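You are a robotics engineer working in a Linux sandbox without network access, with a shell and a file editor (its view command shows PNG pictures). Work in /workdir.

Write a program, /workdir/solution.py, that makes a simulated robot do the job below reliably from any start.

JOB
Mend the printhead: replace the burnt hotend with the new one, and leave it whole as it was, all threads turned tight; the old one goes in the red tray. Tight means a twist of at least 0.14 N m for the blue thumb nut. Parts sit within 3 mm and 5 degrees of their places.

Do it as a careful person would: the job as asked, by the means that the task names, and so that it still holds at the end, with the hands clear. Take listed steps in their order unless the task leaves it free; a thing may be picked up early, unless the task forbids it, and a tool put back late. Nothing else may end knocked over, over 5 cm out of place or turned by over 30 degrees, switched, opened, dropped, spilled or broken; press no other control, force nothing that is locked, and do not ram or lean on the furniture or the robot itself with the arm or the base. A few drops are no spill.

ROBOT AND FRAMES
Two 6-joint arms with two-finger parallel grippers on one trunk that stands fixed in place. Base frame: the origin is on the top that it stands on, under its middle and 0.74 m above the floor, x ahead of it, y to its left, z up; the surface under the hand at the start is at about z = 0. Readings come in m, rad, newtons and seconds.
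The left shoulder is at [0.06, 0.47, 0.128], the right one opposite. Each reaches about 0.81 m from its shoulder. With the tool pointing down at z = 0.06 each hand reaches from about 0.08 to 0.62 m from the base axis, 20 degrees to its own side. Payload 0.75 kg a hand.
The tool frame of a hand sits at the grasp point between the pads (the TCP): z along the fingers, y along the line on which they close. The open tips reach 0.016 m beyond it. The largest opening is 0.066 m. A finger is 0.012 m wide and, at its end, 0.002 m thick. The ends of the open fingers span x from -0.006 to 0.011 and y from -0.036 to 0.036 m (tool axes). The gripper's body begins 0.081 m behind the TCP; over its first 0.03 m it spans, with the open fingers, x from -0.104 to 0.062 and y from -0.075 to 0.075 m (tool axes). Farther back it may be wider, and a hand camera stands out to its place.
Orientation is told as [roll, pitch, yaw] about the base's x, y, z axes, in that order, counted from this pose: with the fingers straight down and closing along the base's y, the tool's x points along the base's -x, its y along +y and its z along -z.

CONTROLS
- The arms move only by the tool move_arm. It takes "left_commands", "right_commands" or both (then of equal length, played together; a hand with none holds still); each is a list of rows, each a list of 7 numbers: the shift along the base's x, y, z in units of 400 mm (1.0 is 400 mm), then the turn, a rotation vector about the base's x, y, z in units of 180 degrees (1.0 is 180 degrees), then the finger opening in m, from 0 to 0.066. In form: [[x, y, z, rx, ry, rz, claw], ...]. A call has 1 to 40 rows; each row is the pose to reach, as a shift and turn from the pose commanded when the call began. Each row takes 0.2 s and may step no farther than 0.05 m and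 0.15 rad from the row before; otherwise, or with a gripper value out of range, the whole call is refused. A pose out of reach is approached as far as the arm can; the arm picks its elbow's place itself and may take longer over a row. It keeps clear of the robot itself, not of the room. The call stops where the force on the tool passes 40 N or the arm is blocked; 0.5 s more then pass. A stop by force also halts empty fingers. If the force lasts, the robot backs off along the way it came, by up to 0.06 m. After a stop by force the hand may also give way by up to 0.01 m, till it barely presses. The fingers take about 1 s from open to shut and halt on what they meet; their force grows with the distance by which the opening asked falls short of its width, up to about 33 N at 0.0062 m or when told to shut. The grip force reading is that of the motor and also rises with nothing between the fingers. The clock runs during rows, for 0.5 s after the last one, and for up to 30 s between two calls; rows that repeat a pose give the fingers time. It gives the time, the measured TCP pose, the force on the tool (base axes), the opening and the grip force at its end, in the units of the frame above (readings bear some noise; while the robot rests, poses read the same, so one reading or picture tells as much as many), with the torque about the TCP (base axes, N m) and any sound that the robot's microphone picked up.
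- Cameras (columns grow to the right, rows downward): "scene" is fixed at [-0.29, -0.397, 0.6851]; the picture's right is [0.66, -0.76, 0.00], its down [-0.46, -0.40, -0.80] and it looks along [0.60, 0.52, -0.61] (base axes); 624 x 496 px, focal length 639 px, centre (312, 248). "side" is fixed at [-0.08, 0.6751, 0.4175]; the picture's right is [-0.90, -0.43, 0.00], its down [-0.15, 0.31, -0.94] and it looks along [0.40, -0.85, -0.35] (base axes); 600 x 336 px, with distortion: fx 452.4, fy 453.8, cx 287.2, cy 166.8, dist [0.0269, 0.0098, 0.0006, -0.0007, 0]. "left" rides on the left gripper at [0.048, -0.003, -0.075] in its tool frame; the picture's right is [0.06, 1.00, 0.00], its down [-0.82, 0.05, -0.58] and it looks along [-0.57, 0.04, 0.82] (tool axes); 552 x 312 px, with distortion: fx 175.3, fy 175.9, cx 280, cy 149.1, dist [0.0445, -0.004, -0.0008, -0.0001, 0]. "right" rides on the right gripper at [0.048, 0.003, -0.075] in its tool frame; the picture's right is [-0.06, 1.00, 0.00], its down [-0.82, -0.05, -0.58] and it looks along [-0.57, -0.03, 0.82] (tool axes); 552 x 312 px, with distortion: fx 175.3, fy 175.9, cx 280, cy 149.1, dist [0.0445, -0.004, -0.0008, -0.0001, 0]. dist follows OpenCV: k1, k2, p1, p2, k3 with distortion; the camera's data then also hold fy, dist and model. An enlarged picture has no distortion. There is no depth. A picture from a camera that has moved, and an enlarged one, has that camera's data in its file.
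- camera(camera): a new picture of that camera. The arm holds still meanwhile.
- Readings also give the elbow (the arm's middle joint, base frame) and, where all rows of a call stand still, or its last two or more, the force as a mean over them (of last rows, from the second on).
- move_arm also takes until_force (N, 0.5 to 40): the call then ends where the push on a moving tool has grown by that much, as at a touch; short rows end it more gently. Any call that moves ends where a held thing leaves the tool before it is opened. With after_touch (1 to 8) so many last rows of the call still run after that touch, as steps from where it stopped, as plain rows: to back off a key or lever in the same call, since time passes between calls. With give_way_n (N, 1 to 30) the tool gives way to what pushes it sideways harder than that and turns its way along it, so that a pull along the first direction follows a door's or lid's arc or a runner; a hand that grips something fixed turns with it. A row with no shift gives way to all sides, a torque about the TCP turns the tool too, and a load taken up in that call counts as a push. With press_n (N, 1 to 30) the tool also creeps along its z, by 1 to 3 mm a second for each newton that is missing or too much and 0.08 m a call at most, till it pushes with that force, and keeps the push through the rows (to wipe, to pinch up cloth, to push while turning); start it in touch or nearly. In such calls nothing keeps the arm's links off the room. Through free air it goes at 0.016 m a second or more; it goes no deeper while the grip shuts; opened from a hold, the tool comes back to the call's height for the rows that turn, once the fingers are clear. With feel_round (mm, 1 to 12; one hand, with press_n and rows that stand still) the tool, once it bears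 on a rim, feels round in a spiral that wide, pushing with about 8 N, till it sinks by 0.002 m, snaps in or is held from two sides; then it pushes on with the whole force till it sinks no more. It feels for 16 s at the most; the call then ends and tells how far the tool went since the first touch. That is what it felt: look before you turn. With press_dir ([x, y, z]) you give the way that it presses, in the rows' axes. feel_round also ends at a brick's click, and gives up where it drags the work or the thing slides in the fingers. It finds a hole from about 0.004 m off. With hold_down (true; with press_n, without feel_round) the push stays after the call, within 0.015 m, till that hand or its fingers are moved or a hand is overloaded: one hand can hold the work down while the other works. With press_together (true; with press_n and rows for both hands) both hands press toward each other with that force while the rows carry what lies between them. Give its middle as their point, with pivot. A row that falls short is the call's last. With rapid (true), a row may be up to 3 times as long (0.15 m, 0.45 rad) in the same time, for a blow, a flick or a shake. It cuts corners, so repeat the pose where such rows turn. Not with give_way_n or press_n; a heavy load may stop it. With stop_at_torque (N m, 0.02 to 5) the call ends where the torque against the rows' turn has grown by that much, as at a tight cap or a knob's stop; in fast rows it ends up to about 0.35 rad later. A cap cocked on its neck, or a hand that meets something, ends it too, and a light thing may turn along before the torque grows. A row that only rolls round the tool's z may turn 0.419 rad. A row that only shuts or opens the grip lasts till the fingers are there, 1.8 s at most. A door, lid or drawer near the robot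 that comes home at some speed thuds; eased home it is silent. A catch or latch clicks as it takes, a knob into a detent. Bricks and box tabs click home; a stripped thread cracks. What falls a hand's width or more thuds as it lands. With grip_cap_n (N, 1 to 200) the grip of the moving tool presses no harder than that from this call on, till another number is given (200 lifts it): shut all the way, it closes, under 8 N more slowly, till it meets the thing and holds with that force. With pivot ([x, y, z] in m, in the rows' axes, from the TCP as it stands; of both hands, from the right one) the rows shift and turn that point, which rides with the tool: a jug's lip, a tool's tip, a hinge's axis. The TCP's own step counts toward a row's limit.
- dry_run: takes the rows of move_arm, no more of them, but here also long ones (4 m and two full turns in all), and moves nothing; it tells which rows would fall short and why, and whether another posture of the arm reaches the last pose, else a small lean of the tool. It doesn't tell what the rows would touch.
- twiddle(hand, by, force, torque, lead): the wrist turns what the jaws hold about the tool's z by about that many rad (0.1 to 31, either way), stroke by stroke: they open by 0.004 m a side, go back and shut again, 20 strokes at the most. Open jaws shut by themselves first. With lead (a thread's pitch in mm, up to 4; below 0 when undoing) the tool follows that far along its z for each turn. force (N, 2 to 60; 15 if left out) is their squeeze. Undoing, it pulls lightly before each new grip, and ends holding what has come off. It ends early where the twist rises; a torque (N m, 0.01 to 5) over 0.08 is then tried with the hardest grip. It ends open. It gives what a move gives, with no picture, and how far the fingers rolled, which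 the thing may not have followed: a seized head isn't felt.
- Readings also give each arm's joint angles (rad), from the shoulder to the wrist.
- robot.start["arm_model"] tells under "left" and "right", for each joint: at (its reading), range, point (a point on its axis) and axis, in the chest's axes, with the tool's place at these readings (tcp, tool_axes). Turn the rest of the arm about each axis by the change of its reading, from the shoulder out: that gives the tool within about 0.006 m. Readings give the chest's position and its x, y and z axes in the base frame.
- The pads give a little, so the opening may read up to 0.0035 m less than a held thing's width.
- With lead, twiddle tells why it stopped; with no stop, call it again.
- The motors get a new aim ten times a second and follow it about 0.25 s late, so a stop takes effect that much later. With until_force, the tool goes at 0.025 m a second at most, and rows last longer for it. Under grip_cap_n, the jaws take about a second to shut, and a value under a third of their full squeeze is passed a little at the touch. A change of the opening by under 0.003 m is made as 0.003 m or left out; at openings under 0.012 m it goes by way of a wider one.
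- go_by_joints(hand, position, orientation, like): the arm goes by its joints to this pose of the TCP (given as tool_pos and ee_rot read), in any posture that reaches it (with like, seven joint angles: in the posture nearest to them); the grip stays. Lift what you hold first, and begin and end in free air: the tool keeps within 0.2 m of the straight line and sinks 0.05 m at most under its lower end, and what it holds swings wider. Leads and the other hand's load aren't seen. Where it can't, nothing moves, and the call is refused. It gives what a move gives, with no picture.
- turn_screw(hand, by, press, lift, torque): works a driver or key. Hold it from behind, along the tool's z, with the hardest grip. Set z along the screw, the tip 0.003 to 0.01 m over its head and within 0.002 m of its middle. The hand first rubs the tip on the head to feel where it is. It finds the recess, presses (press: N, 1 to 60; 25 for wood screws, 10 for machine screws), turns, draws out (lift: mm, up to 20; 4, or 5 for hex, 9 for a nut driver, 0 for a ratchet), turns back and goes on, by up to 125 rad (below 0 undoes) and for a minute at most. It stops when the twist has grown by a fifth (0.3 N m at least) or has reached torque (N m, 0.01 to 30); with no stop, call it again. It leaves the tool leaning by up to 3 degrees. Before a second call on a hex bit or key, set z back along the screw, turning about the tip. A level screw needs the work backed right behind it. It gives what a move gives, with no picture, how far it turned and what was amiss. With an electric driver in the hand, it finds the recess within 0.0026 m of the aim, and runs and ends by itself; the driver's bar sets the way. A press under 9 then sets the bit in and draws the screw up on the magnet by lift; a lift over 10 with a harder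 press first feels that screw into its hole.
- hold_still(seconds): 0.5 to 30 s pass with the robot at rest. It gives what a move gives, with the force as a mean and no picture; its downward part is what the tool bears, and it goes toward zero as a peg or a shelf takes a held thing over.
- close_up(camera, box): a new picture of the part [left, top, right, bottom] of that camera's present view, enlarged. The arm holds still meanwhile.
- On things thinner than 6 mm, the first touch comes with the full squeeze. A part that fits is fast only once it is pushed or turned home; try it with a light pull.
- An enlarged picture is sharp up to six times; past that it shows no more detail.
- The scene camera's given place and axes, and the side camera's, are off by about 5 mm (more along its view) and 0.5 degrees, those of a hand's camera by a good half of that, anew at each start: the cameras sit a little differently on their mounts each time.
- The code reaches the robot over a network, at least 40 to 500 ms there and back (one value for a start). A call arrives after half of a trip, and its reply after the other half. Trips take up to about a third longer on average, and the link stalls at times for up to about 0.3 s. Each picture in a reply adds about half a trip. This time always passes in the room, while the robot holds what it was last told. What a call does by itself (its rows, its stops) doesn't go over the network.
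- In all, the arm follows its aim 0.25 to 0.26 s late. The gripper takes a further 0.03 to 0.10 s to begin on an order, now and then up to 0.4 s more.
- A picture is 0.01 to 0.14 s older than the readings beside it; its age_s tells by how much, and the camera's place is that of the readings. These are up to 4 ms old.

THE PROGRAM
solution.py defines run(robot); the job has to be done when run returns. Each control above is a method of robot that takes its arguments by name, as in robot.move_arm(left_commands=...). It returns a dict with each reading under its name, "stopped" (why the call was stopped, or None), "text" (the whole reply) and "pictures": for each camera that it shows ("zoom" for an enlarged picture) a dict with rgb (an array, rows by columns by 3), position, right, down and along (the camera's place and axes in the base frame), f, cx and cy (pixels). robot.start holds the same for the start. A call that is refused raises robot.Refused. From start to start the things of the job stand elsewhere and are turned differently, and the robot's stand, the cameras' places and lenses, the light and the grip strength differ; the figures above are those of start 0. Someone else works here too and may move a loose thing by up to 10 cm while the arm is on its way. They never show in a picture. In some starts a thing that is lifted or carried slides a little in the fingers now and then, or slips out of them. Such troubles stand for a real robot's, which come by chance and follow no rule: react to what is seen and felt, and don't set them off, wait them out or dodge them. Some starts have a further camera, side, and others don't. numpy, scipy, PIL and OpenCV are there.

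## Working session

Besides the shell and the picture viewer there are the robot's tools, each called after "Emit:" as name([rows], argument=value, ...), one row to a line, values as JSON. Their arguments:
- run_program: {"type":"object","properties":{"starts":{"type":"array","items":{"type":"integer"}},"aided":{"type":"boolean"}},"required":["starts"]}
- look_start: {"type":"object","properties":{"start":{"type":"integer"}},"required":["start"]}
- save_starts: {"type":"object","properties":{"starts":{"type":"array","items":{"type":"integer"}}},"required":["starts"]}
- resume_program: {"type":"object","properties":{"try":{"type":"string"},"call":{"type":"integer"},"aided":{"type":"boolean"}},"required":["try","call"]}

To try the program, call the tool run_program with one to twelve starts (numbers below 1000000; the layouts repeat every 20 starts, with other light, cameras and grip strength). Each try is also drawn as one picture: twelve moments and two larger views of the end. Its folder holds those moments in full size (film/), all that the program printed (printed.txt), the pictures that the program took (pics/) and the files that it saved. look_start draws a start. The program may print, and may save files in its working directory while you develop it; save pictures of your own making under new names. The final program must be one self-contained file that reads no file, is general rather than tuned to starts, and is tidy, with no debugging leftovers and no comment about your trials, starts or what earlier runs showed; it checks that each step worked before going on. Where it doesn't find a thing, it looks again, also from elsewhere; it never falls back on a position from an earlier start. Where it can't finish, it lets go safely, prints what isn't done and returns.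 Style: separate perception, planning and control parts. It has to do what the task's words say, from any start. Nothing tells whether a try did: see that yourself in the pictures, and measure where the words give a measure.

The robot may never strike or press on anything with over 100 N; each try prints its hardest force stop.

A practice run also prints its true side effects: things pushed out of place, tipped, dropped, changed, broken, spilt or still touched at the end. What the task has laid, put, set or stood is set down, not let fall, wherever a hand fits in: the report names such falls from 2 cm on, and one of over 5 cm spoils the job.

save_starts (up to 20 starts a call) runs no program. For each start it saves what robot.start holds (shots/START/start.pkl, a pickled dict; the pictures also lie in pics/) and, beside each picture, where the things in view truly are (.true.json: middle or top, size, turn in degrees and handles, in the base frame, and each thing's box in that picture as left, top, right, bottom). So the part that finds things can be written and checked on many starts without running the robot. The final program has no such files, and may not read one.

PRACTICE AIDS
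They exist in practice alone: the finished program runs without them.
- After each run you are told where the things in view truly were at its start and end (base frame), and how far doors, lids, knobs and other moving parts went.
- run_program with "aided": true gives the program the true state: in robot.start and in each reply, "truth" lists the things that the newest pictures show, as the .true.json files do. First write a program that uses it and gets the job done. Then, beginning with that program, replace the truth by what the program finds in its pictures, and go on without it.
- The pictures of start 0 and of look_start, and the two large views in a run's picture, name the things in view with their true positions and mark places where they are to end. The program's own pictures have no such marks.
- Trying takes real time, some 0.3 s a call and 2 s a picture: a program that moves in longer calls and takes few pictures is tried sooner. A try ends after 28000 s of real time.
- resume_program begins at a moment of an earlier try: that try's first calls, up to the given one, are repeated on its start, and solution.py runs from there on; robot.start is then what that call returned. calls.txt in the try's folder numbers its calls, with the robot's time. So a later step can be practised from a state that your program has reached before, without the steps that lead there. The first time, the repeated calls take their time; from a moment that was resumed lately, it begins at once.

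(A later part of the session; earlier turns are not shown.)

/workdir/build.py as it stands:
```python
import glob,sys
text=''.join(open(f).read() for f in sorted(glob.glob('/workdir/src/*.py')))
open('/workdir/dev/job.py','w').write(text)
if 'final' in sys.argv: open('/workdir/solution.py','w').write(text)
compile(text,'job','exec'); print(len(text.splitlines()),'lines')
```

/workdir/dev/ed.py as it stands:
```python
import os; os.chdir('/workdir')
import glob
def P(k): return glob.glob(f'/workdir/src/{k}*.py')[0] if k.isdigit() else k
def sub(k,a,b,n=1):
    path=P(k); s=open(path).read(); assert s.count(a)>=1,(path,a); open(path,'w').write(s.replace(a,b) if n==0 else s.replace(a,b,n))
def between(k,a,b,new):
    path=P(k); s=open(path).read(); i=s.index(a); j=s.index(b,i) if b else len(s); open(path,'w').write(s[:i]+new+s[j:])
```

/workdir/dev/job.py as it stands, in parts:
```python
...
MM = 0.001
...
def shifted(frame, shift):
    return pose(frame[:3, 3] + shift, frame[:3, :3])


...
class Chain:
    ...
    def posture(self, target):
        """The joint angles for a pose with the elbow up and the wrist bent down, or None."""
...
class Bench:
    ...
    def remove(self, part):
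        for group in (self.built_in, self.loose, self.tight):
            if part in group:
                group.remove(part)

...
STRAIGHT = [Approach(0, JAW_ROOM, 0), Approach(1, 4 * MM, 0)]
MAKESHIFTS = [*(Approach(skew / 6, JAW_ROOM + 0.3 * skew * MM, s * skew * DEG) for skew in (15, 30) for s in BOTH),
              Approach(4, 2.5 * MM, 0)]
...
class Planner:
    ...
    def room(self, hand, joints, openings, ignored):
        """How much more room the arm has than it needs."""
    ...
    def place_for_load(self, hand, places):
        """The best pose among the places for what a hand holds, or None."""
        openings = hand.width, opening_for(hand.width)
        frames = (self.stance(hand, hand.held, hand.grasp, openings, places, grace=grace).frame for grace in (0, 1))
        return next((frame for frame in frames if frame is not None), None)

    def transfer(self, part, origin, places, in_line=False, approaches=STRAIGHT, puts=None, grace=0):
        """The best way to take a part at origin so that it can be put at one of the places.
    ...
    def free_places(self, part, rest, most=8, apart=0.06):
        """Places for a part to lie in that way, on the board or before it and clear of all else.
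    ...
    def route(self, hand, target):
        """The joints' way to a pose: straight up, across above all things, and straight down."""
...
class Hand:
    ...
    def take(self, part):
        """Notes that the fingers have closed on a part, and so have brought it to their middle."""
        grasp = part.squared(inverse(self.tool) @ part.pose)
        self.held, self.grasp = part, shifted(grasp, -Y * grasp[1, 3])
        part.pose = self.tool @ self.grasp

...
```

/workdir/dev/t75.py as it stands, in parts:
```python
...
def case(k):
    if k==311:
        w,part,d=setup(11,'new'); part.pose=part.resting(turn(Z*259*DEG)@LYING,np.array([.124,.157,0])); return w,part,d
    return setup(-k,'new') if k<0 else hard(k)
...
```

```bash
cd /workdir/dev; export OMP_NUM_THREADS=1 OPENBLAS_NUM_THREADS=1; cat > t76.py <<'E'
"""t76.py k... : the tight-spot call of lay_anew on the hard ones"""
from t75 import *
def one(k):
    w,part,d=case(k); b,P=w.bench,w.planner; t0=time.time()
    pl=P.free_places(part,part.kind.rests[0]); T=P.transfer(part,part.pose,pl); how='plain'
    if T.hand is None: T=P.transfer(part,part.pose,pl,approaches=STRAIGHT+MAKESHIFTS,grace=1); how='tight'
    s='FAIL'
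    if T.hand:
        H=T.hand; room=P.room(H,H.chain.posture(T.tool),(T.width-2*MM,T.opening),[part])+1.5*MM
        H.joints=H.parking.copy(); H.width=T.opening; P.route(H,shifted(T.tool,Z*.045)); H.joints=H.chain.posture(T.tool); H.take(part); b.remove(part); H.width=T.width
        s=f'{how} {T.cost:.1f} w{T.width/MM:.0f} o{T.opening/MM:.0f} room {room/MM:.1f} put {P.place_for_load(H,pl) is not None}'
    return k,(part.position/MM).round()[:2],s,f'{time.time()-t0:.0f}s'
if __name__=='__main__':
    with Pool(2) as Q:
        for r in Q.imap(one,map(int,sys.argv[1:])): print(*r,flush=True)
E
timeout 560 python3 t76.py 311 11 13 19 25 31 39 1 9 12 20 27 32 35 36 -19 -31 -35 -6 -13 -14 -39 -71 -72
```

```text
311 [124. 157.] tight 13.0 w61 o66 room 1.7 put True 13s
11 [124.  14.] FAIL 10s
13 [127. 244.] tight 11.8 w61 o66 room 2.1 put True 13s
19 [123.  37.] FAIL 10s
25 [238. 149.] tight 10.8 w61 o66 room 0.8 put True 15s
31 [124.  15.] FAIL 10s
39 [123.  66.] FAIL 10s
1 [317. -18.] tight 9.3 w22 o36 room -1.5 put True 16s
9 [195. 203.] tight 8.7 w61 o66 room 4.9 put True 15s
12 [174. 156.] tight 7.9 w22 o30 room -1.2 put True 13s
20 [242. 106.] tight 6.5 w22 o36 room -0.3 put True 11s
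27 [163.  35.] tight 8.4 w22 o30 room 0.6 put True 10s
32 [176. 250.] tight 7.1 w16 o24 room 0.3 put True 12s
35 [270. -14.] tight 9.5 w22 o30 room -0.7 put True 19s
36 [250. 106.] tight 8.9 w22 o30 room -1.2 put True 18s
-19 [ 10. 136.] FAIL 7s
-31 [120.  80.] tight 13.7 w61 o66 room 2.2 put True 8s
-35 [258. -14.] tight 10.1 w61 o66 room 3.8 put True 16s
-6 [281. 157.] tight 9.4 w16 o24 room -0.9 put True 17s
-13 [ 17. 274.] tight 8.0 w22 o36 room -0.2 put True 8s
-14 [283. 178.] tight 9.7 w61 o66 room 4.9 put True 21s
-39 [35. 93.] tight 11.3 w22 o45 room 0.7 put True 9s
-71 [ 60. 146.] tight 13.9 w22 o45 room 1.8 put True 9s
-72 [120. 160.] tight 6.4 w16 o30 room 4.5 put True 9s
```

```bash
cd /workdir; python3 build.py final; rm -rf src_041; cp -r src src_041; cp solution.py dev/final_041.py; diff dev/final_039.py solution.py; awk 'length>120' solution.py | wc -l; python3 -m pyflakes solution.py 2>&1 | head
```

```text
2093 lines
397c397,398
< HOTEND_GRIPS = [Grip(pose(Z * 10 * MM), 22 * MM, 10 * MM, 0), Grip(pose(Z * -19.5 * MM), 16 * MM, 11 * MM, 1)]
---
> HOTEND_GRIPS = [Grip(pose(Z * 10 * MM), 22 * MM, 10 * MM, 0), Grip(pose(Z * -19.5 * MM), 16 * MM, 11 * MM, 1),
>                 Grip(pose(rotation=turn(X * 90 * DEG)), 61 * MM, 10 * MM, 2)]
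472c473
<         if self.kind.round:
---
>         if self.kind.round and abs(grasp[1, 2]) < 0.8:
474c475
<         face = max((s * grasp[:3, k] for k in (0, 1) for s in BOTH), key=lambda normal: normal[1])
---
>         face = max((s * grasp[:3, k] for k in range(3) for s in BOTH), key=lambda normal: normal[1])
1205a1207
> # The makeshifts are for a part in a tight spot; by its ends, a hotend can be taken in no other way.
1209c1211,1212
< ASKEW = [Approach(skew / 6, JAW_ROOM + 0.3 * skew * MM, s * skew * DEG) for skew in (15, 30) for s in BOTH]
---
> MAKESHIFTS = [*(Approach(skew / 6, JAW_ROOM + 0.3 * skew * MM, s * skew * DEG) for skew in (15, 30) for s in BOTH),
>               Approach(4, 2.5 * MM, 0)]
1306,1307c1309,1311
<             options += [(take + put + hold.grip.cost + approach.cost, hand, hold, approach)
<                         for approach in approaches if part.lies_round(origin) or not approach.skew]
---
>             options += [(take + put + hold.grip.cost + approach.cost, hand, hold, approach) for approach in approaches
>                         if (part.lies_round(origin) or not approach.skew)
>                         and hold.grip.width + 1.5 * approach.room < FULL_OPENING]
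1802c1806
<                     or self.pick(part, places, approaches=STRAIGHT + ASKEW, grace=1))
---
>                     or self.pick(part, places, approaches=STRAIGHT + MAKESHIFTS, grace=1))
0
python3.13: No module named pyflakes
```

```bash
cd /workdir/dev; python3 - <<'E'
from ed import *
sub('60','# The makeshifts are for a part in a tight spot; by its ends, a hotend can be taken in no other way.','# The makeshifts are for tight spots; only the narrowest lets a hotend be taken by its two ends.')
E
cd ..; python3 build.py final; cp src/*.py src_041/; cp solution.py dev/final_041.py; python3 -c "import solution; print(solution.run)"; sed -n 1,30p solution.py
```

```text
2093 lines
<function run at 0x7ff344ffcae0>
"""Mends a printhead: nuts and fan cover off, burnt hotend into the tray, new one in, cover on, nuts tight.

Perception fits the known shapes to the pictures, and so keeps a belief of where the parts and the hands are.
Planning chooses hand, grip, place and route in that belief. Control moves by sight, and looks after each contact.
The next step always follows from the belief, so a part that slips or is moved is sought and taken up again.
"""

import contextlib
import functools
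import itertools
from collections import namedtuple

import cv2
import numpy as np
from scipy.spatial import ConvexHull
from scipy.spatial.transform import Rotation

MM = 0.001
DEG = np.pi / 180
X, Y, Z = np.eye(3)


# ======================================================================================
# Geometry: poses are 4 x 4 matrices, lengths are metres
# ======================================================================================

def unit(v):
    return np.asarray(v, float) / np.linalg.norm(v)
```

Emit:
run_program(starts=[311,320,321,322,323,324,325,326,327,328,329])

```text
start 311: the program ran to its end; ended at 1297 s after 816 calls; force stops 0; side effects: none; picture: runs/041_start311/film.png
truly, at the start (base frame, m): new hotend middle [0.076, 0.078, 0.011], turned 89.0 degrees; orange fan cover middle [0.235, 0.07, 0.087], turned -90.0 degrees; blue thumb nut middle [0.235, 0.108, 0.108], turned -90.0 degrees; blue thumb nut middle [0.235, 0.032, 0.108], turned -90.0 degrees; burnt hotend middle [0.235, 0.07, 0.074], turned -90.0 degrees; head scrap top [0.22, -0.135, 0.016], turned -90.0 degrees; leaflet middle [0.515, -0.02, 0.133], turned -90.0 degrees; red tray middle [0.22, -0.135, 0.024], turned -90.0 degrees; printhead middle [0.235, 0.07, 0.06], turned -90.0 degrees; printhead kit board middle [0.25, 0.07, 0.019], turned -90.0 degrees; blue cloth middle [0.264, 0.515, 0.023], its own corners [[0.187, 0.539, 0.001], [0.194, 0.426, 0.007], [0.341, 0.549, 0.001], [0.248, 0.576, 0.018]], 21% lying open
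truly, at the end (base frame, m): new hotend middle [0.235, 0.07, 0.074], turned -169.0 degrees; orange fan cover middle [0.235, 0.07, 0.087], turned -90.0 degrees; blue thumb nut middle [0.235, 0.108, 0.108], turned 121.0 degrees; blue thumb nut middle [0.235, 0.032, 0.108], turned 101.0 degrees; burnt hotend middle [0.219, -0.129, 0.027], turned 90.0 degrees; head scrap top [0.22, -0.135, 0.016], turned -90.0 degrees; blue cloth middle [0.264, 0.515, 0.023], its own corners [[0.187, 0.539, 0.001], [0.194, 0.426, 0.007], [0.341, 0.549, 0.001], [0.248, 0.576, 0.018]], 21% lying open; leaflet middle [0.544, -0.85, 0.333], turned -90.0 degrees
Trouble: the fan cover slid in the fingers.
The hotend is replaced, the cover is on and both nuts are tight.

start 320: the program ran to its end; ended at 1273 s after 792 calls; force stops 0; side effects: none; picture: runs/041_start320/film.png
truly, at the start (base frame, m): new hotend middle [0.201, 0.133, 0.023], turned 171.0 degrees; orange fan cover middle [0.285, 0.02, 0.087], turned -90.0 degrees; blue thumb nut middle [0.285, 0.058, 0.108], turned -90.0 degrees; blue thumb nut middle [0.285, -0.018, 0.108], turned -90.0 degrees; burnt hotend middle [0.285, 0.02, 0.074], turned -90.0 degrees; head scrap top [0.27, -0.185, 0.016], turned -90.0 degrees; printhead middle [0.285, 0.02, 0.06], turned -90.0 degrees; red tray middle [0.27, -0.185, 0.024], turned -90.0 degrees; printhead kit board middle [0.3, 0.02, 0.019], turned -90.0 degrees; leaflet middle [0.583, -0.059, 0.133], turned -101.0 degrees; blue cloth middle [0.314, 0.465, 0.023], its own corners [[0.237, 0.489, 0.001], [0.244, 0.376, 0.007], [0.391, 0.499, 0.001], [0.298, 0.526, 0.018]], 21% lying open
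truly, at the end (base frame, m): new hotend middle [0.285, 0.02, 0.074], turned 17.0 degrees; orange fan cover middle [0.285, 0.02, 0.087], turned -90.0 degrees; blue thumb nut middle [0.285, 0.058, 0.108], turned 103.0 degrees; blue thumb nut middle [0.285, -0.018, 0.108], turned -116.0 degrees; burnt hotend middle [0.27, -0.19, 0.027], turned -89.0 degrees; head scrap top [0.27, -0.184, 0.016], turned -90.0 degrees; blue cloth middle [0.314, 0.465, 0.023], its own corners [[0.237, 0.489, 0.001], [0.244, 0.376, 0.007], [0.391, 0.499, 0.001], [0.298, 0.526, 0.018]], 21% lying open; leaflet middle [0.594, -0.9, 0.333], turned -90.0 degrees; red tray middle [0.27, -0.184, 0.024], turned -90.0 degrees
The hotend is replaced, the cover is on and both nuts are tight.

start 321: the program ran to its end; ended at 910 s after 769 calls; force stops 0; side effects: none; picture: runs/041_start321/film.png
truly, at the start (base frame, m): new hotend middle [0.272, -0.044, 0.023], turned 119.0 degrees; orange fan cover middle [0.285, 0.07, 0.087], turned -90.0 degrees; blue thumb nut middle [0.285, 0.108, 0.108], turned -90.0 degrees; blue thumb nut middle [0.285, 0.032, 0.108], turned -90.0 degrees; burnt hotend middle [0.285, 0.07, 0.074], turned -90.0 degrees; head scrap top [0.27, -0.135, 0.016], turned -90.0 degrees; printhead middle [0.285, 0.07, 0.06], turned -90.0 degrees; red tray middle [0.27, -0.135, 0.024], turned -90.0 degrees; printhead kit board middle [0.3, 0.07, 0.019], turned -90.0 degrees; leaflet middle [0.596, -0.014, 0.133], turned -87.0 degrees
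truly, at the end (base frame, m): new hotend middle [0.285, 0.071, 0.074], turned 163.0 degrees; orange fan cover middle [0.285, 0.071, 0.087], turned -90.0 degrees; blue thumb nut middle [0.284, 0.109, 0.108], turned 108.0 degrees; blue thumb nut middle [0.285, 0.033, 0.108], turned 105.0 degrees; burnt hotend middle [0.27, -0.133, 0.027], turned 179.0 degrees; head scrap top [0.27, -0.135, 0.016], turned -90.0 degrees; blue cloth middle [0.314, 0.515, 0.023], its own corners [[0.237, 0.539, 0.001], [0.244, 0.426, 0.007], [0.391, 0.549, 0.001], [0.298, 0.576, 0.018]], 21% lying open; leaflet middle [0.594, -0.85, 0.333], turned -90.0 degrees
The hotend is replaced, the cover is on and both nuts are tight.

start 322: the program ran to its end; ended at 934 s after 796 calls; force stops 0; side effects: none; picture: runs/041_start322/film.png
truly, at the start (base frame, m): new hotend middle [0.207, -0.023, 0.025], turned 17.0 degrees; orange fan cover middle [0.235, 0.07, 0.087], turned -90.0 degrees; blue thumb nut middle [0.235, 0.108, 0.108], turned -90.0 degrees; blue thumb nut middle [0.235, 0.032, 0.108], turned -90.0 degrees; burnt hotend middle [0.235, 0.07, 0.074], turned -90.0 degrees; head scrap top [0.22, -0.135, 0.016], turned -90.0 degrees; leaflet middle [0.52, 0.005, 0.133], turned -77.0 degrees; printhead middle [0.235, 0.07, 0.06], turned -90.0 degrees; red tray middle [0.22, -0.135, 0.024], turned -90.0 degrees; printhead kit board middle [0.25, 0.07, 0.019], turned -90.0 degrees; blue cloth middle [0.264, 0.515, 0.023], its own corners [[0.187, 0.539, 0.001], [0.194, 0.426, 0.007], [0.341, 0.549, 0.001], [0.248, 0.576, 0.018]], 21% lying open
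truly, at the end (base frame, m): new hotend middle [0.235, 0.07, 0.074], turned 12.0 degrees; orange fan cover middle [0.235, 0.07, 0.087], turned -90.0 degrees; blue thumb nut middle [0.235, 0.108, 0.108], turned -108.0 degrees; blue thumb nut middle [0.235, 0.032, 0.108], turned 104.0 degrees; burnt hotend middle [0.212, -0.132, 0.027], turned -179.0 degrees; head scrap top [0.22, -0.135, 0.016], turned -90.0 degrees; blue cloth middle [0.264, 0.515, 0.023], its own corners [[0.187, 0.539, 0.001], [0.194, 0.426, 0.007], [0.341, 0.549, 0.001], [0.248, 0.576, 0.018]], 21% lying open; leaflet middle [0.544, -0.85, 0.333], turned -90.0 degrees
Trouble: the thumb nut is not where it was expected.
The hotend is replaced, the cover is on and both nuts are tight.

start 323: the program ran to its end; ended at 1082 s after 860 calls; force stops 0; side effects: none; picture: runs/041_start323/film.png
truly, at the start (base frame, m): new hotend middle [0.18, 0.147, 0.023], turned 121.0 degrees; orange fan cover middle [0.235, -0.03, 0.087], turned -90.0 degrees; blue thumb nut middle [0.235, 0.008, 0.108], turned -90.0 degrees; blue thumb nut middle [0.235, -0.068, 0.108], turned -90.0 degrees; burnt hotend middle [0.235, -0.03, 0.074], turned -90.0 degrees; head scrap top [0.22, -0.235, 0.016], turned -90.0 degrees; red tray middle [0.22, -0.235, 0.024], turned -90.0 degrees; leaflet middle [0.506, 0.024, 0.133], turned -88.0 degrees; printhead middle [0.235, -0.03, 0.06], turned -90.0 degrees; printhead kit board middle [0.25, -0.03, 0.019], turned -90.0 degrees; blue cloth middle [0.264, 0.415, 0.023], its own corners [[0.187, 0.438, 0.001], [0.194, 0.326, 0.007], [0.341, 0.449, 0.001], [0.248, 0.476, 0.018]], 21% lying open
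truly, at the end (base frame, m): new hotend middle [0.235, -0.029, 0.074], turned -47.0 degrees; orange fan cover middle [0.236, -0.029, 0.087], turned -90.0 degrees; blue thumb nut middle [0.235, 0.009, 0.108], turned -32.0 degrees; blue thumb nut middle [0.235, -0.067, 0.108], turned 104.0 degrees; burnt hotend middle [0.22, -0.236, 0.027], turned -91.0 degrees; head scrap top [0.22, -0.235, 0.016], turned -90.0 degrees; blue cloth middle [0.264, 0.415, 0.023], its own corners [[0.187, 0.438, 0.001], [0.194, 0.326, 0.007], [0.341, 0.449, 0.001], [0.248, 0.476, 0.018]], 21% lying open; red tray middle [0.22, -0.235, 0.024], turned -90.0 degrees; leaflet middle [0.544, -0.95, 0.333], turned -90.0 degrees
Trouble: the new hotend is not where it was expected.
The hotend is replaced, the cover is on and both nuts are tight.

start 324: the program ran to its end; ended at 1354 s after 887 calls; force stops 0; side effects: head nut0 is still touched; picture: runs/041_start324/film.png
truly, at the start (base frame, m): new hotend middle [0.22, 0.076, 0.023], turned -7.0 degrees; orange fan cover middle [0.285, -0.03, 0.087], turned -90.0 degrees; blue thumb nut middle [0.285, 0.008, 0.108], turned -90.0 degrees; blue thumb nut middle [0.285, -0.068, 0.108], turned -90.0 degrees; burnt hotend middle [0.285, -0.03, 0.074], turned -90.0 degrees; head scrap top [0.27, -0.235, 0.016], turned -90.0 degrees; red tray middle [0.27, -0.235, 0.024], turned -90.0 degrees; printhead middle [0.285, -0.03, 0.06], turned -90.0 degrees; printhead kit board middle [0.3, -0.03, 0.019], turned -90.0 degrees; leaflet middle [0.574, -0.145, 0.133], turned -88.0 degrees; blue cloth middle [0.314, 0.415, 0.023], its own corners [[0.237, 0.438, 0.001], [0.244, 0.326, 0.007], [0.391, 0.449, 0.001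], [0.298, 0.476, 0.018]], 21% lying open
truly, at the end (base frame, m): new hotend middle [0.285, -0.031, 0.074], turned -11.0 degrees; orange fan cover middle [0.285, -0.03, 0.088], turned -91.0 degrees; blue thumb nut middle [0.285, 0.011, 0.15], turned 72.0 degrees; blue thumb nut middle [0.285, -0.068, 0.108], turned 73.0 degrees; burnt hotend middle [0.271, -0.234, 0.027], turned -1.0 degrees; head scrap top [0.27, -0.235, 0.016], turned -90.0 degrees; printhead middle [0.285, -0.03, 0.06], turned -90.0 degrees; printhead kit board middle [0.3, -0.03, 0.019], turned -90.0 degrees; red tray middle [0.27, -0.235, 0.024], turned -90.0 degrees; leaflet middle [0.574, -0.145, 0.133], turned -88.0 degrees; blue cloth middle [0.314, 0.415, 0.023], its own corners [[0.237, 0.438, 0.001], [0.244, 0.326, 0.007], [0.391, 0.449, 0.001], [0.298, 0.476, 0.018]], 21% lying open
Trouble: the thumb nut slid in the fingers.
Trouble: the thumb nut slid in the fingers.
Trouble: the thumb nut slid in the fingers.
Trouble: the thumb nut slid in the fingers.
Trouble: the thumb nut slid in the fingers.
Trouble: the thumb nut slid in the fingers.
Trouble: the thumb nut slid in the fingers.
Trouble: neither hand can move the thumb nut.
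Trouble: neither hand can move the thumb nut.
Trouble: neither hand can move the thumb nut.
Not done: screw a thumb nut tight

start 325: the program ran to its end; ended at 932 s after 760 calls; force stops 0; side effects: none; picture: runs/041_start325/film.png
truly, at the start (base frame, m): new hotend middle [0.221, 0.197, 0.023], turned -46.0 degrees; orange fan cover middle [0.235, 0.07, 0.087], turned -90.0 degrees; blue thumb nut middle [0.235, 0.108, 0.108], turned -90.0 degrees; blue thumb nut middle [0.235, 0.032, 0.108], turned -90.0 degrees; burnt hotend middle [0.235, 0.07, 0.074], turned -90.0 degrees; head scrap top [0.22, -0.135, 0.016], turned -90.0 degrees; printhead middle [0.235, 0.07, 0.06], turned -90.0 degrees; red tray middle [0.22, -0.135, 0.024], turned -90.0 degrees; printhead kit board middle [0.25, 0.07, 0.019], turned -90.0 degrees; leaflet middle [0.515, 0.052, 0.133], turned -99.0 degrees; blue cloth middle [0.264, 0.515, 0.023], its own corners [[0.187, 0.538, 0.001], [0.194, 0.426, 0.007], [0.341, 0.549, 0.001], [0.248, 0.576, 0.018]], 21% lying open
truly, at the end (base frame, m): new hotend middle [0.235, 0.069, 0.074], turned -10.0 degrees; orange fan cover middle [0.235, 0.07, 0.087], turned -90.0 degrees; blue thumb nut middle [0.235, 0.107, 0.108], turned 89.0 degrees; blue thumb nut middle [0.235, 0.031, 0.108], turned 100.0 degrees; burnt hotend middle [0.22, -0.141, 0.027], turned -90.0 degrees; head scrap top [0.22, -0.135, 0.016], turned -90.0 degrees; blue cloth middle [0.264, 0.515, 0.023], its own corners [[0.187, 0.538, 0.001], [0.194, 0.426, 0.007], [0.341, 0.549, 0.001], [0.248, 0.576, 0.018]], 21% lying open; leaflet middle [0.544, -0.85, 0.333], turned -90.0 degrees
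The hotend is replaced, the cover is on and both nuts are tight.

start 326: the program ran to its end; ended at 980 s after 788 calls; force stops 0; side effects: none; picture: runs/041_start326/film.png
truly, at the start (base frame, m): new hotend middle [0.24, 0.217, 0.025], turned -98.0 degrees; orange fan cover middle [0.285, 0.02, 0.087], turned -90.0 degrees; blue thumb nut middle [0.285, 0.058, 0.108], turned -90.0 degrees; blue thumb nut middle [0.285, -0.018, 0.108], turned -90.0 degrees; burnt hotend middle [0.285, 0.02, 0.074], turned -90.0 degrees; head scrap top [0.27, -0.185, 0.016], turned -90.0 degrees; printhead middle [0.285, 0.02, 0.06], turned -90.0 degrees; printhead kit board middle [0.3, 0.02, 0.019], turned -90.0 degrees; red tray middle [0.27, -0.185, 0.024], turned -90.0 degrees; blue cloth middle [0.314, 0.465, 0.023], its own corners [[0.237, 0.488, 0.001], [0.244, 0.376, 0.007], [0.391, 0.499, 0.001], [0.298, 0.526, 0.018]], 21% lying open; leaflet middle [0.576, -0.108, 0.133], turned -99.0 degrees
truly, at the end (base frame, m): new hotend middle [0.285, 0.019, 0.074], turned -12.0 degrees; orange fan cover middle [0.285, 0.019, 0.087], turned -90.0 degrees; blue thumb nut middle [0.285, 0.057, 0.108], turned 88.0 degrees; blue thumb nut middle [0.285, -0.019, 0.108], turned 87.0 degrees; burnt hotend middle [0.274, -0.184, 0.027], turned -1.0 degrees; head scrap top [0.27, -0.185, 0.016], turned -90.0 degrees; blue cloth middle [0.314, 0.465, 0.023], its own corners [[0.237, 0.488, 0.001], [0.244, 0.376, 0.007], [0.391, 0.499, 0.001], [0.298, 0.526, 0.018]], 21% lying open; leaflet middle [0.594, -0.9, 0.333], turned -90.0 degrees
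Trouble: the arm stopped: stopped in row 15 (left hand): the held thing left the tool; the commanded pose is now the measured one.
The hotend is replaced, the cover is on and both nuts are tight.

start 327: the program ran to its end; ended at 1305 s after 827 calls; force stops 0; side effects: none; picture: runs/041_start327/film.png
truly, at the start (base frame, m): new hotend middle [0.219, -0.046, 0.023], turned -130.0 degrees; orange fan cover middle [0.235, 0.07, 0.087], turned -90.0 degrees; blue thumb nut middle [0.235, 0.108, 0.108], turned -90.0 degrees; blue thumb nut middle [0.235, 0.032, 0.108], turned -90.0 degrees; burnt hotend middle [0.235, 0.07, 0.074], turned -90.0 degrees; head scrap top [0.22, -0.135, 0.016], turned -90.0 degrees; red tray middle [0.22, -0.135, 0.024], turned -90.0 degrees; printhead middle [0.235, 0.07, 0.06], turned -90.0 degrees; printhead kit board middle [0.25, 0.07, 0.019], turned -90.0 degrees; leaflet middle [0.528, 0.123, 0.133], turned -82.0 degrees; blue cloth middle [0.264, 0.515, 0.023], its own corners [[0.187, 0.538, 0.001], [0.194, 0.426, 0.007], [0.341, 0.549, 0.001], [0.248, 0.576, 0.018]], 21% lying open
truly, at the end (base frame, m): new hotend middle [0.235, 0.07, 0.074], turned -101.0 degrees; orange fan cover middle [0.235, 0.07, 0.087], turned -90.0 degrees; blue thumb nut middle [0.235, 0.109, 0.108], turned -78.0 degrees; blue thumb nut middle [0.235, 0.033, 0.108], turned 113.0 degrees; burnt hotend middle [0.219, -0.128, 0.027], turned 89.0 degrees; head scrap top [0.22, -0.135, 0.016], turned -90.0 degrees; blue cloth middle [0.264, 0.515, 0.023], its own corners [[0.187, 0.538, 0.001], [0.194, 0.426, 0.007], [0.341, 0.549, 0.001], [0.248, 0.576, 0.018]], 21% lying open; leaflet middle [0.544, -0.85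, 0.333], turned -90.0 degrees
Trouble: the new hotend is not where it was expected.
Trouble: the fan cover slid in the fingers.
The hotend is replaced, the cover is on and both nuts are tight.

start 328: the program ran to its end; ended at 1009 s after 783 calls; force stops 0; side effects: none; picture: runs/041_start328/film.png
truly, at the start (base frame, m): new hotend middle [0.207, 0.157, 0.023], turned 95.0 degrees; orange fan cover middle [0.285, -0.03, 0.087], turned -90.0 degrees; blue thumb nut middle [0.285, 0.008, 0.108], turned -90.0 degrees; blue thumb nut middle [0.285, -0.068, 0.108], turned -90.0 degrees; burnt hotend middle [0.285, -0.03, 0.074], turned -90.0 degrees; head scrap top [0.27, -0.235, 0.016], turned -90.0 degrees; printhead middle [0.285, -0.03, 0.06], turned -90.0 degrees; printhead kit board middle [0.3, -0.03, 0.019], turned -90.0 degrees; red tray middle [0.27, -0.235, 0.024], turned -90.0 degrees; leaflet middle [0.581, -0.029, 0.133], turned -83.0 degrees; blue cloth middle [0.314, 0.415, 0.023], its own corners [[0.237, 0.438, 0.001], [0.244, 0.326, 0.007], [0.391, 0.449, 0.001], [0.298, 0.476, 0.018]], 21% lying open
truly, at the end (base frame, m): new hotend middle [0.286, -0.03, 0.074], turned 10.0 degrees; orange fan cover middle [0.286, -0.03, 0.087], turned -91.0 degrees; blue thumb nut middle [0.286, 0.008, 0.108], turned 83.0 degrees; blue thumb nut middle [0.286, -0.068, 0.108], turned 64.0 degrees; burnt hotend middle [0.273, -0.228, 0.027], turned 59.0 degrees; head scrap top [0.27, -0.235, 0.016], turned -90.0 degrees; blue cloth middle [0.314, 0.415, 0.023], its own corners [[0.237, 0.438, 0.001], [0.244, 0.326, 0.007], [0.391, 0.449, 0.001], [0.298, 0.476, 0.018]], 21% lying open; red tray middle [0.27, -0.235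, 0.024], turned -90.0 degrees
The hotend is replaced, the cover is on and both nuts are tight.

start 329: the program ran to its end; ended at 1446 s after 922 calls; force stops 0; side effects: none; picture: runs/041_start329/film.png
truly, at the start (base frame, m): new hotend middle [0.146, 0.18, 0.023], turned 122.0 degrees; orange fan cover middle [0.235, 0.07, 0.087], turned -90.0 degrees; blue thumb nut middle [0.235, 0.108, 0.108], turned -90.0 degrees; blue thumb nut middle [0.235, 0.032, 0.108], turned -90.0 degrees; burnt hotend middle [0.235, 0.07, 0.074], turned -90.0 degrees; head scrap top [0.22, -0.135, 0.016], turned -90.0 degrees; printhead middle [0.235, 0.07, 0.06], turned -90.0 degrees; printhead kit board middle [0.25, 0.07, 0.019], turned -90.0 degrees; red tray middle [0.22, -0.135, 0.024], turned -90.0 degrees; leaflet middle [0.525, 0.011, 0.133], turned -86.0 degrees; blue cloth middle [0.264, 0.515, 0.023], its own corners [[0.187, 0.538, 0.001], [0.194, 0.426, 0.007], [0.341, 0.549, 0.001], [0.248, 0.576, 0.018]], 21% lying open
truly, at the end (base frame, m): new hotend middle [0.235, 0.071, 0.074], turned 7.0 degrees; orange fan cover middle [0.235, 0.07, 0.087], turned -90.0 degrees; blue thumb nut middle [0.235, 0.109, 0.108], turned -33.0 degrees; blue thumb nut middle [0.235, 0.033, 0.108], turned -32.0 degrees; burnt hotend middle [0.219, -0.129, 0.027], turned 90.0 degrees; head scrap top [0.22, -0.135, 0.016], turned -90.0 degrees; blue cloth middle [0.264, 0.515, 0.023], its own corners [[0.187, 0.538, 0.001], [0.194, 0.426, 0.007], [0.341, 0.549, 0.001], [0.248, 0.576, 0.018]], 21% lying open; leaflet middle [0.544, -0.85, 0.333], turned -90.0 degrees
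Trouble: the arm stopped: stopped in row 11 (left hand): the held thing left the tool; the commanded pose is now the measured one.
Trouble: the fan cover is not where it was expected.
Trouble: the fan cover slid in the fingers.
Trouble: the thumb nut slid in the fingers.
Trouble: neither hand can move the thumb nut.
Trouble: the thumb nut slid in the fingers.
The hotend is replaced, the cover is on and both nuts are tight.
```

```bash
cd /workdir; cmp solution.py dev/final_041.py && echo same; awk '{print $1,$2,$4}' runs/041_start324/calls.txt | tail -230 | awk '{printf "%s:%s:%s ", $1,$2,substr($3,1,5)} END{print ""}'; ls runs/041_start324/pics | wc -l; ls runs/041_start324/pics | tail -8
```

```text
same
658:926.2:close 659:926.5:close 660:932.5:move_ 661:932.7:camer 662:933.1:close 663:933.4:close 664:937.8:camer 665:938.1:close 666:939.6:move_ 667:939.8:close 668:940.2:close 669:940.5:close 670:940.9:close 671:941.2:close 672:967.0:move_ 673:967.2:camer 674:967.8:close 675:968.1:close 676:975.0:move_ 677:975.2:camer 678:975.6:close 679:975.9:close 680:976.8:camer 681:977.1:close 682:978.6:move_ 683:978.8:close 684:979.2:close 685:979.5:close 686:979.9:close 687:980.3:close 688:989.8:move_ 689:991.5:move_ 690:991.8:camer 691:992.5:close 692:992.9:close 693:995.4:move_ 694:998.9:move_ 695:999.1:camer 696:999.5:close 697:999.8:close 698:1005.8:move_ 699:1006.0:camer 700:1006.3:close 701:1006.6:close 702:1007.5:camer 703:1007.8:close 704:1009.3:move_ 705:1009.5:close 706:1009.9:close 707:1010.3:close 708:1010.6:close 709:1011.0:close 710:1036.1:move_ 711:1036.3:camer 712:1036.9:close 713:1037.3:close 714:1040.4:move_ 715:1040.6:camer 716:1040.9:close 717:1041.3:close 718:1042.1:camer 719:1042.4:close 720:1043.9:move_ 721:1044.1:close 722:1044.4:close 723:1044.8:close 724:1045.1:close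 725:1045.5:close 726:1071.3:move_ 727:1071.5:camer 728:1071.8:close 729:1072.1:close 730:1074.3:move_ 731:1076.3:move_ 732:1076.5:camer 733:1076.9:close 734:1077.2:close 735:1079.4:move_ 736:1079.7:camer 737:1080.0:close 738:1080.3:close 739:1082.4:move_ 740:1084.3:move_ 741:1084.5:camer 742:1084.8:close 743:1085.2:close 744:1093.1:move_ 745:1093.3:close 746:1093.7:close 747:1094.0:close 748:1101.1:move_ 749:1101.3:camer 750:1101.9:close 751:1102.2:close 752:1104.0:move_ 753:1105.8:move_ 754:1106.0:camer 755:1106.3:close 756:1106.7:close 757:1108.1:move_ 758:1109.4:move_ 759:1111.1:move_ 760:1111.3:camer 761:1111.7:close 762:1112.0:close 763:1121.8:move_ 764:1124.9:move_ 765:1125.2:camer 766:1125.9:close 767:1126.2:close 768:1128.7:move_ 769:1132.3:move_ 770:1132.5:camer 771:1132.9:close 772:1133.2:close 773:1135.4:move_ 774:1135.6:camer 775:1136.0:close 776:1136.3:close 777:1137.2:camer 778:1137.6:close 779:1139.0:move_ 780:1139.2:close 781:1139.6:close 782:1139.9:close 783:1140.3:close 784:1140.6:close 785:1143.6:move_ 786:1143.8:camer 787:1144.1:close 788:1144.4:close 789:1149.5:move_ 790:1149.7:camer 791:1150.0:close 792:1150.3:close 793:1154.4:camer 794:1154.7:close 795:1156.2:move_ 796:1156.4:close 797:1156.8:close 798:1157.1:close 799:1157.5:close 800:1157.8:close 801:1177.6:move_ 802:1177.8:camer 803:1178.5:close 804:1178.9:close 805:1181.3:move_ 806:1183.3:move_ 807:1183.5:camer 808:1183.8:close 809:1184.1:close 810:1186.3:move_ 811:1186.5:camer 812:1186.9:close 813:1187.2:close 814:1189.6:move_ 815:1191.5:move_ 816:1191.8:camer 817:1192.1:close 818:1192.4:close 819:1199.7:move_ 820:1199.9:close 821:1200.2:close 822:1200.6:close 823:1207.5:move_ 824:1207.7:camer 825:1208.0:close 826:1208.4:close 827:1210.4:move_ 828:1212.2:move_ 829:1212.4:camer 830:1212.7:close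 831:1213.0:close 832:1214.4:move_ 833:1215.9:move_ 834:1217.7:move_ 835:1217.9:camer 836:1218.2:close 837:1218.5:close 838:1228.3:move_ 839:1230.8:move_ 840:1231.0:camer 841:1231.8:close 842:1232.1:close 843:1234.4:move_ 844:1238.0:move_ 845:1238.2:camer 846:1238.5:close 847:1238.8:close 848:1244.0:move_ 849:1244.2:camer 850:1244.5:close 851:1244.8:close 852:1245.6:camer 853:1245.9:close 854:1247.3:move_ 855:1247.6:close 856:1247.9:close 857:1248.2:close 858:1248.6:close 859:1248.9:close 860:1280.2:move_ 861:1280.4:camer 862:1280.8:close 863:1281.1:close 864:1281.9:camer 865:1282.3:close 866:1283.7:move_ 867:1283.9:close 868:1284.2:close 869:1284.6:close 870:1284.9:close 871:1285.3:close 872:1316.5:move_ 873:1316.7:camer 874:1317.1:close 875:1317.4:close 876:1318.2:camer 877:1318.5:close 878:1320.0:move_ 879:1320.2:close 880:1320.5:close 881:1320.9:close 882:1321.2:close 883:1321.6:close 884:1352.8:move_ 885:1353.0:camer 886:1353.4:close 887:1353.7:close 
1044
935_zoom.json
935_zoom.png
937_left.json
937_left.png
938_zoom.json
938_zoom.png
939_zoom.json
939_zoom.png
```

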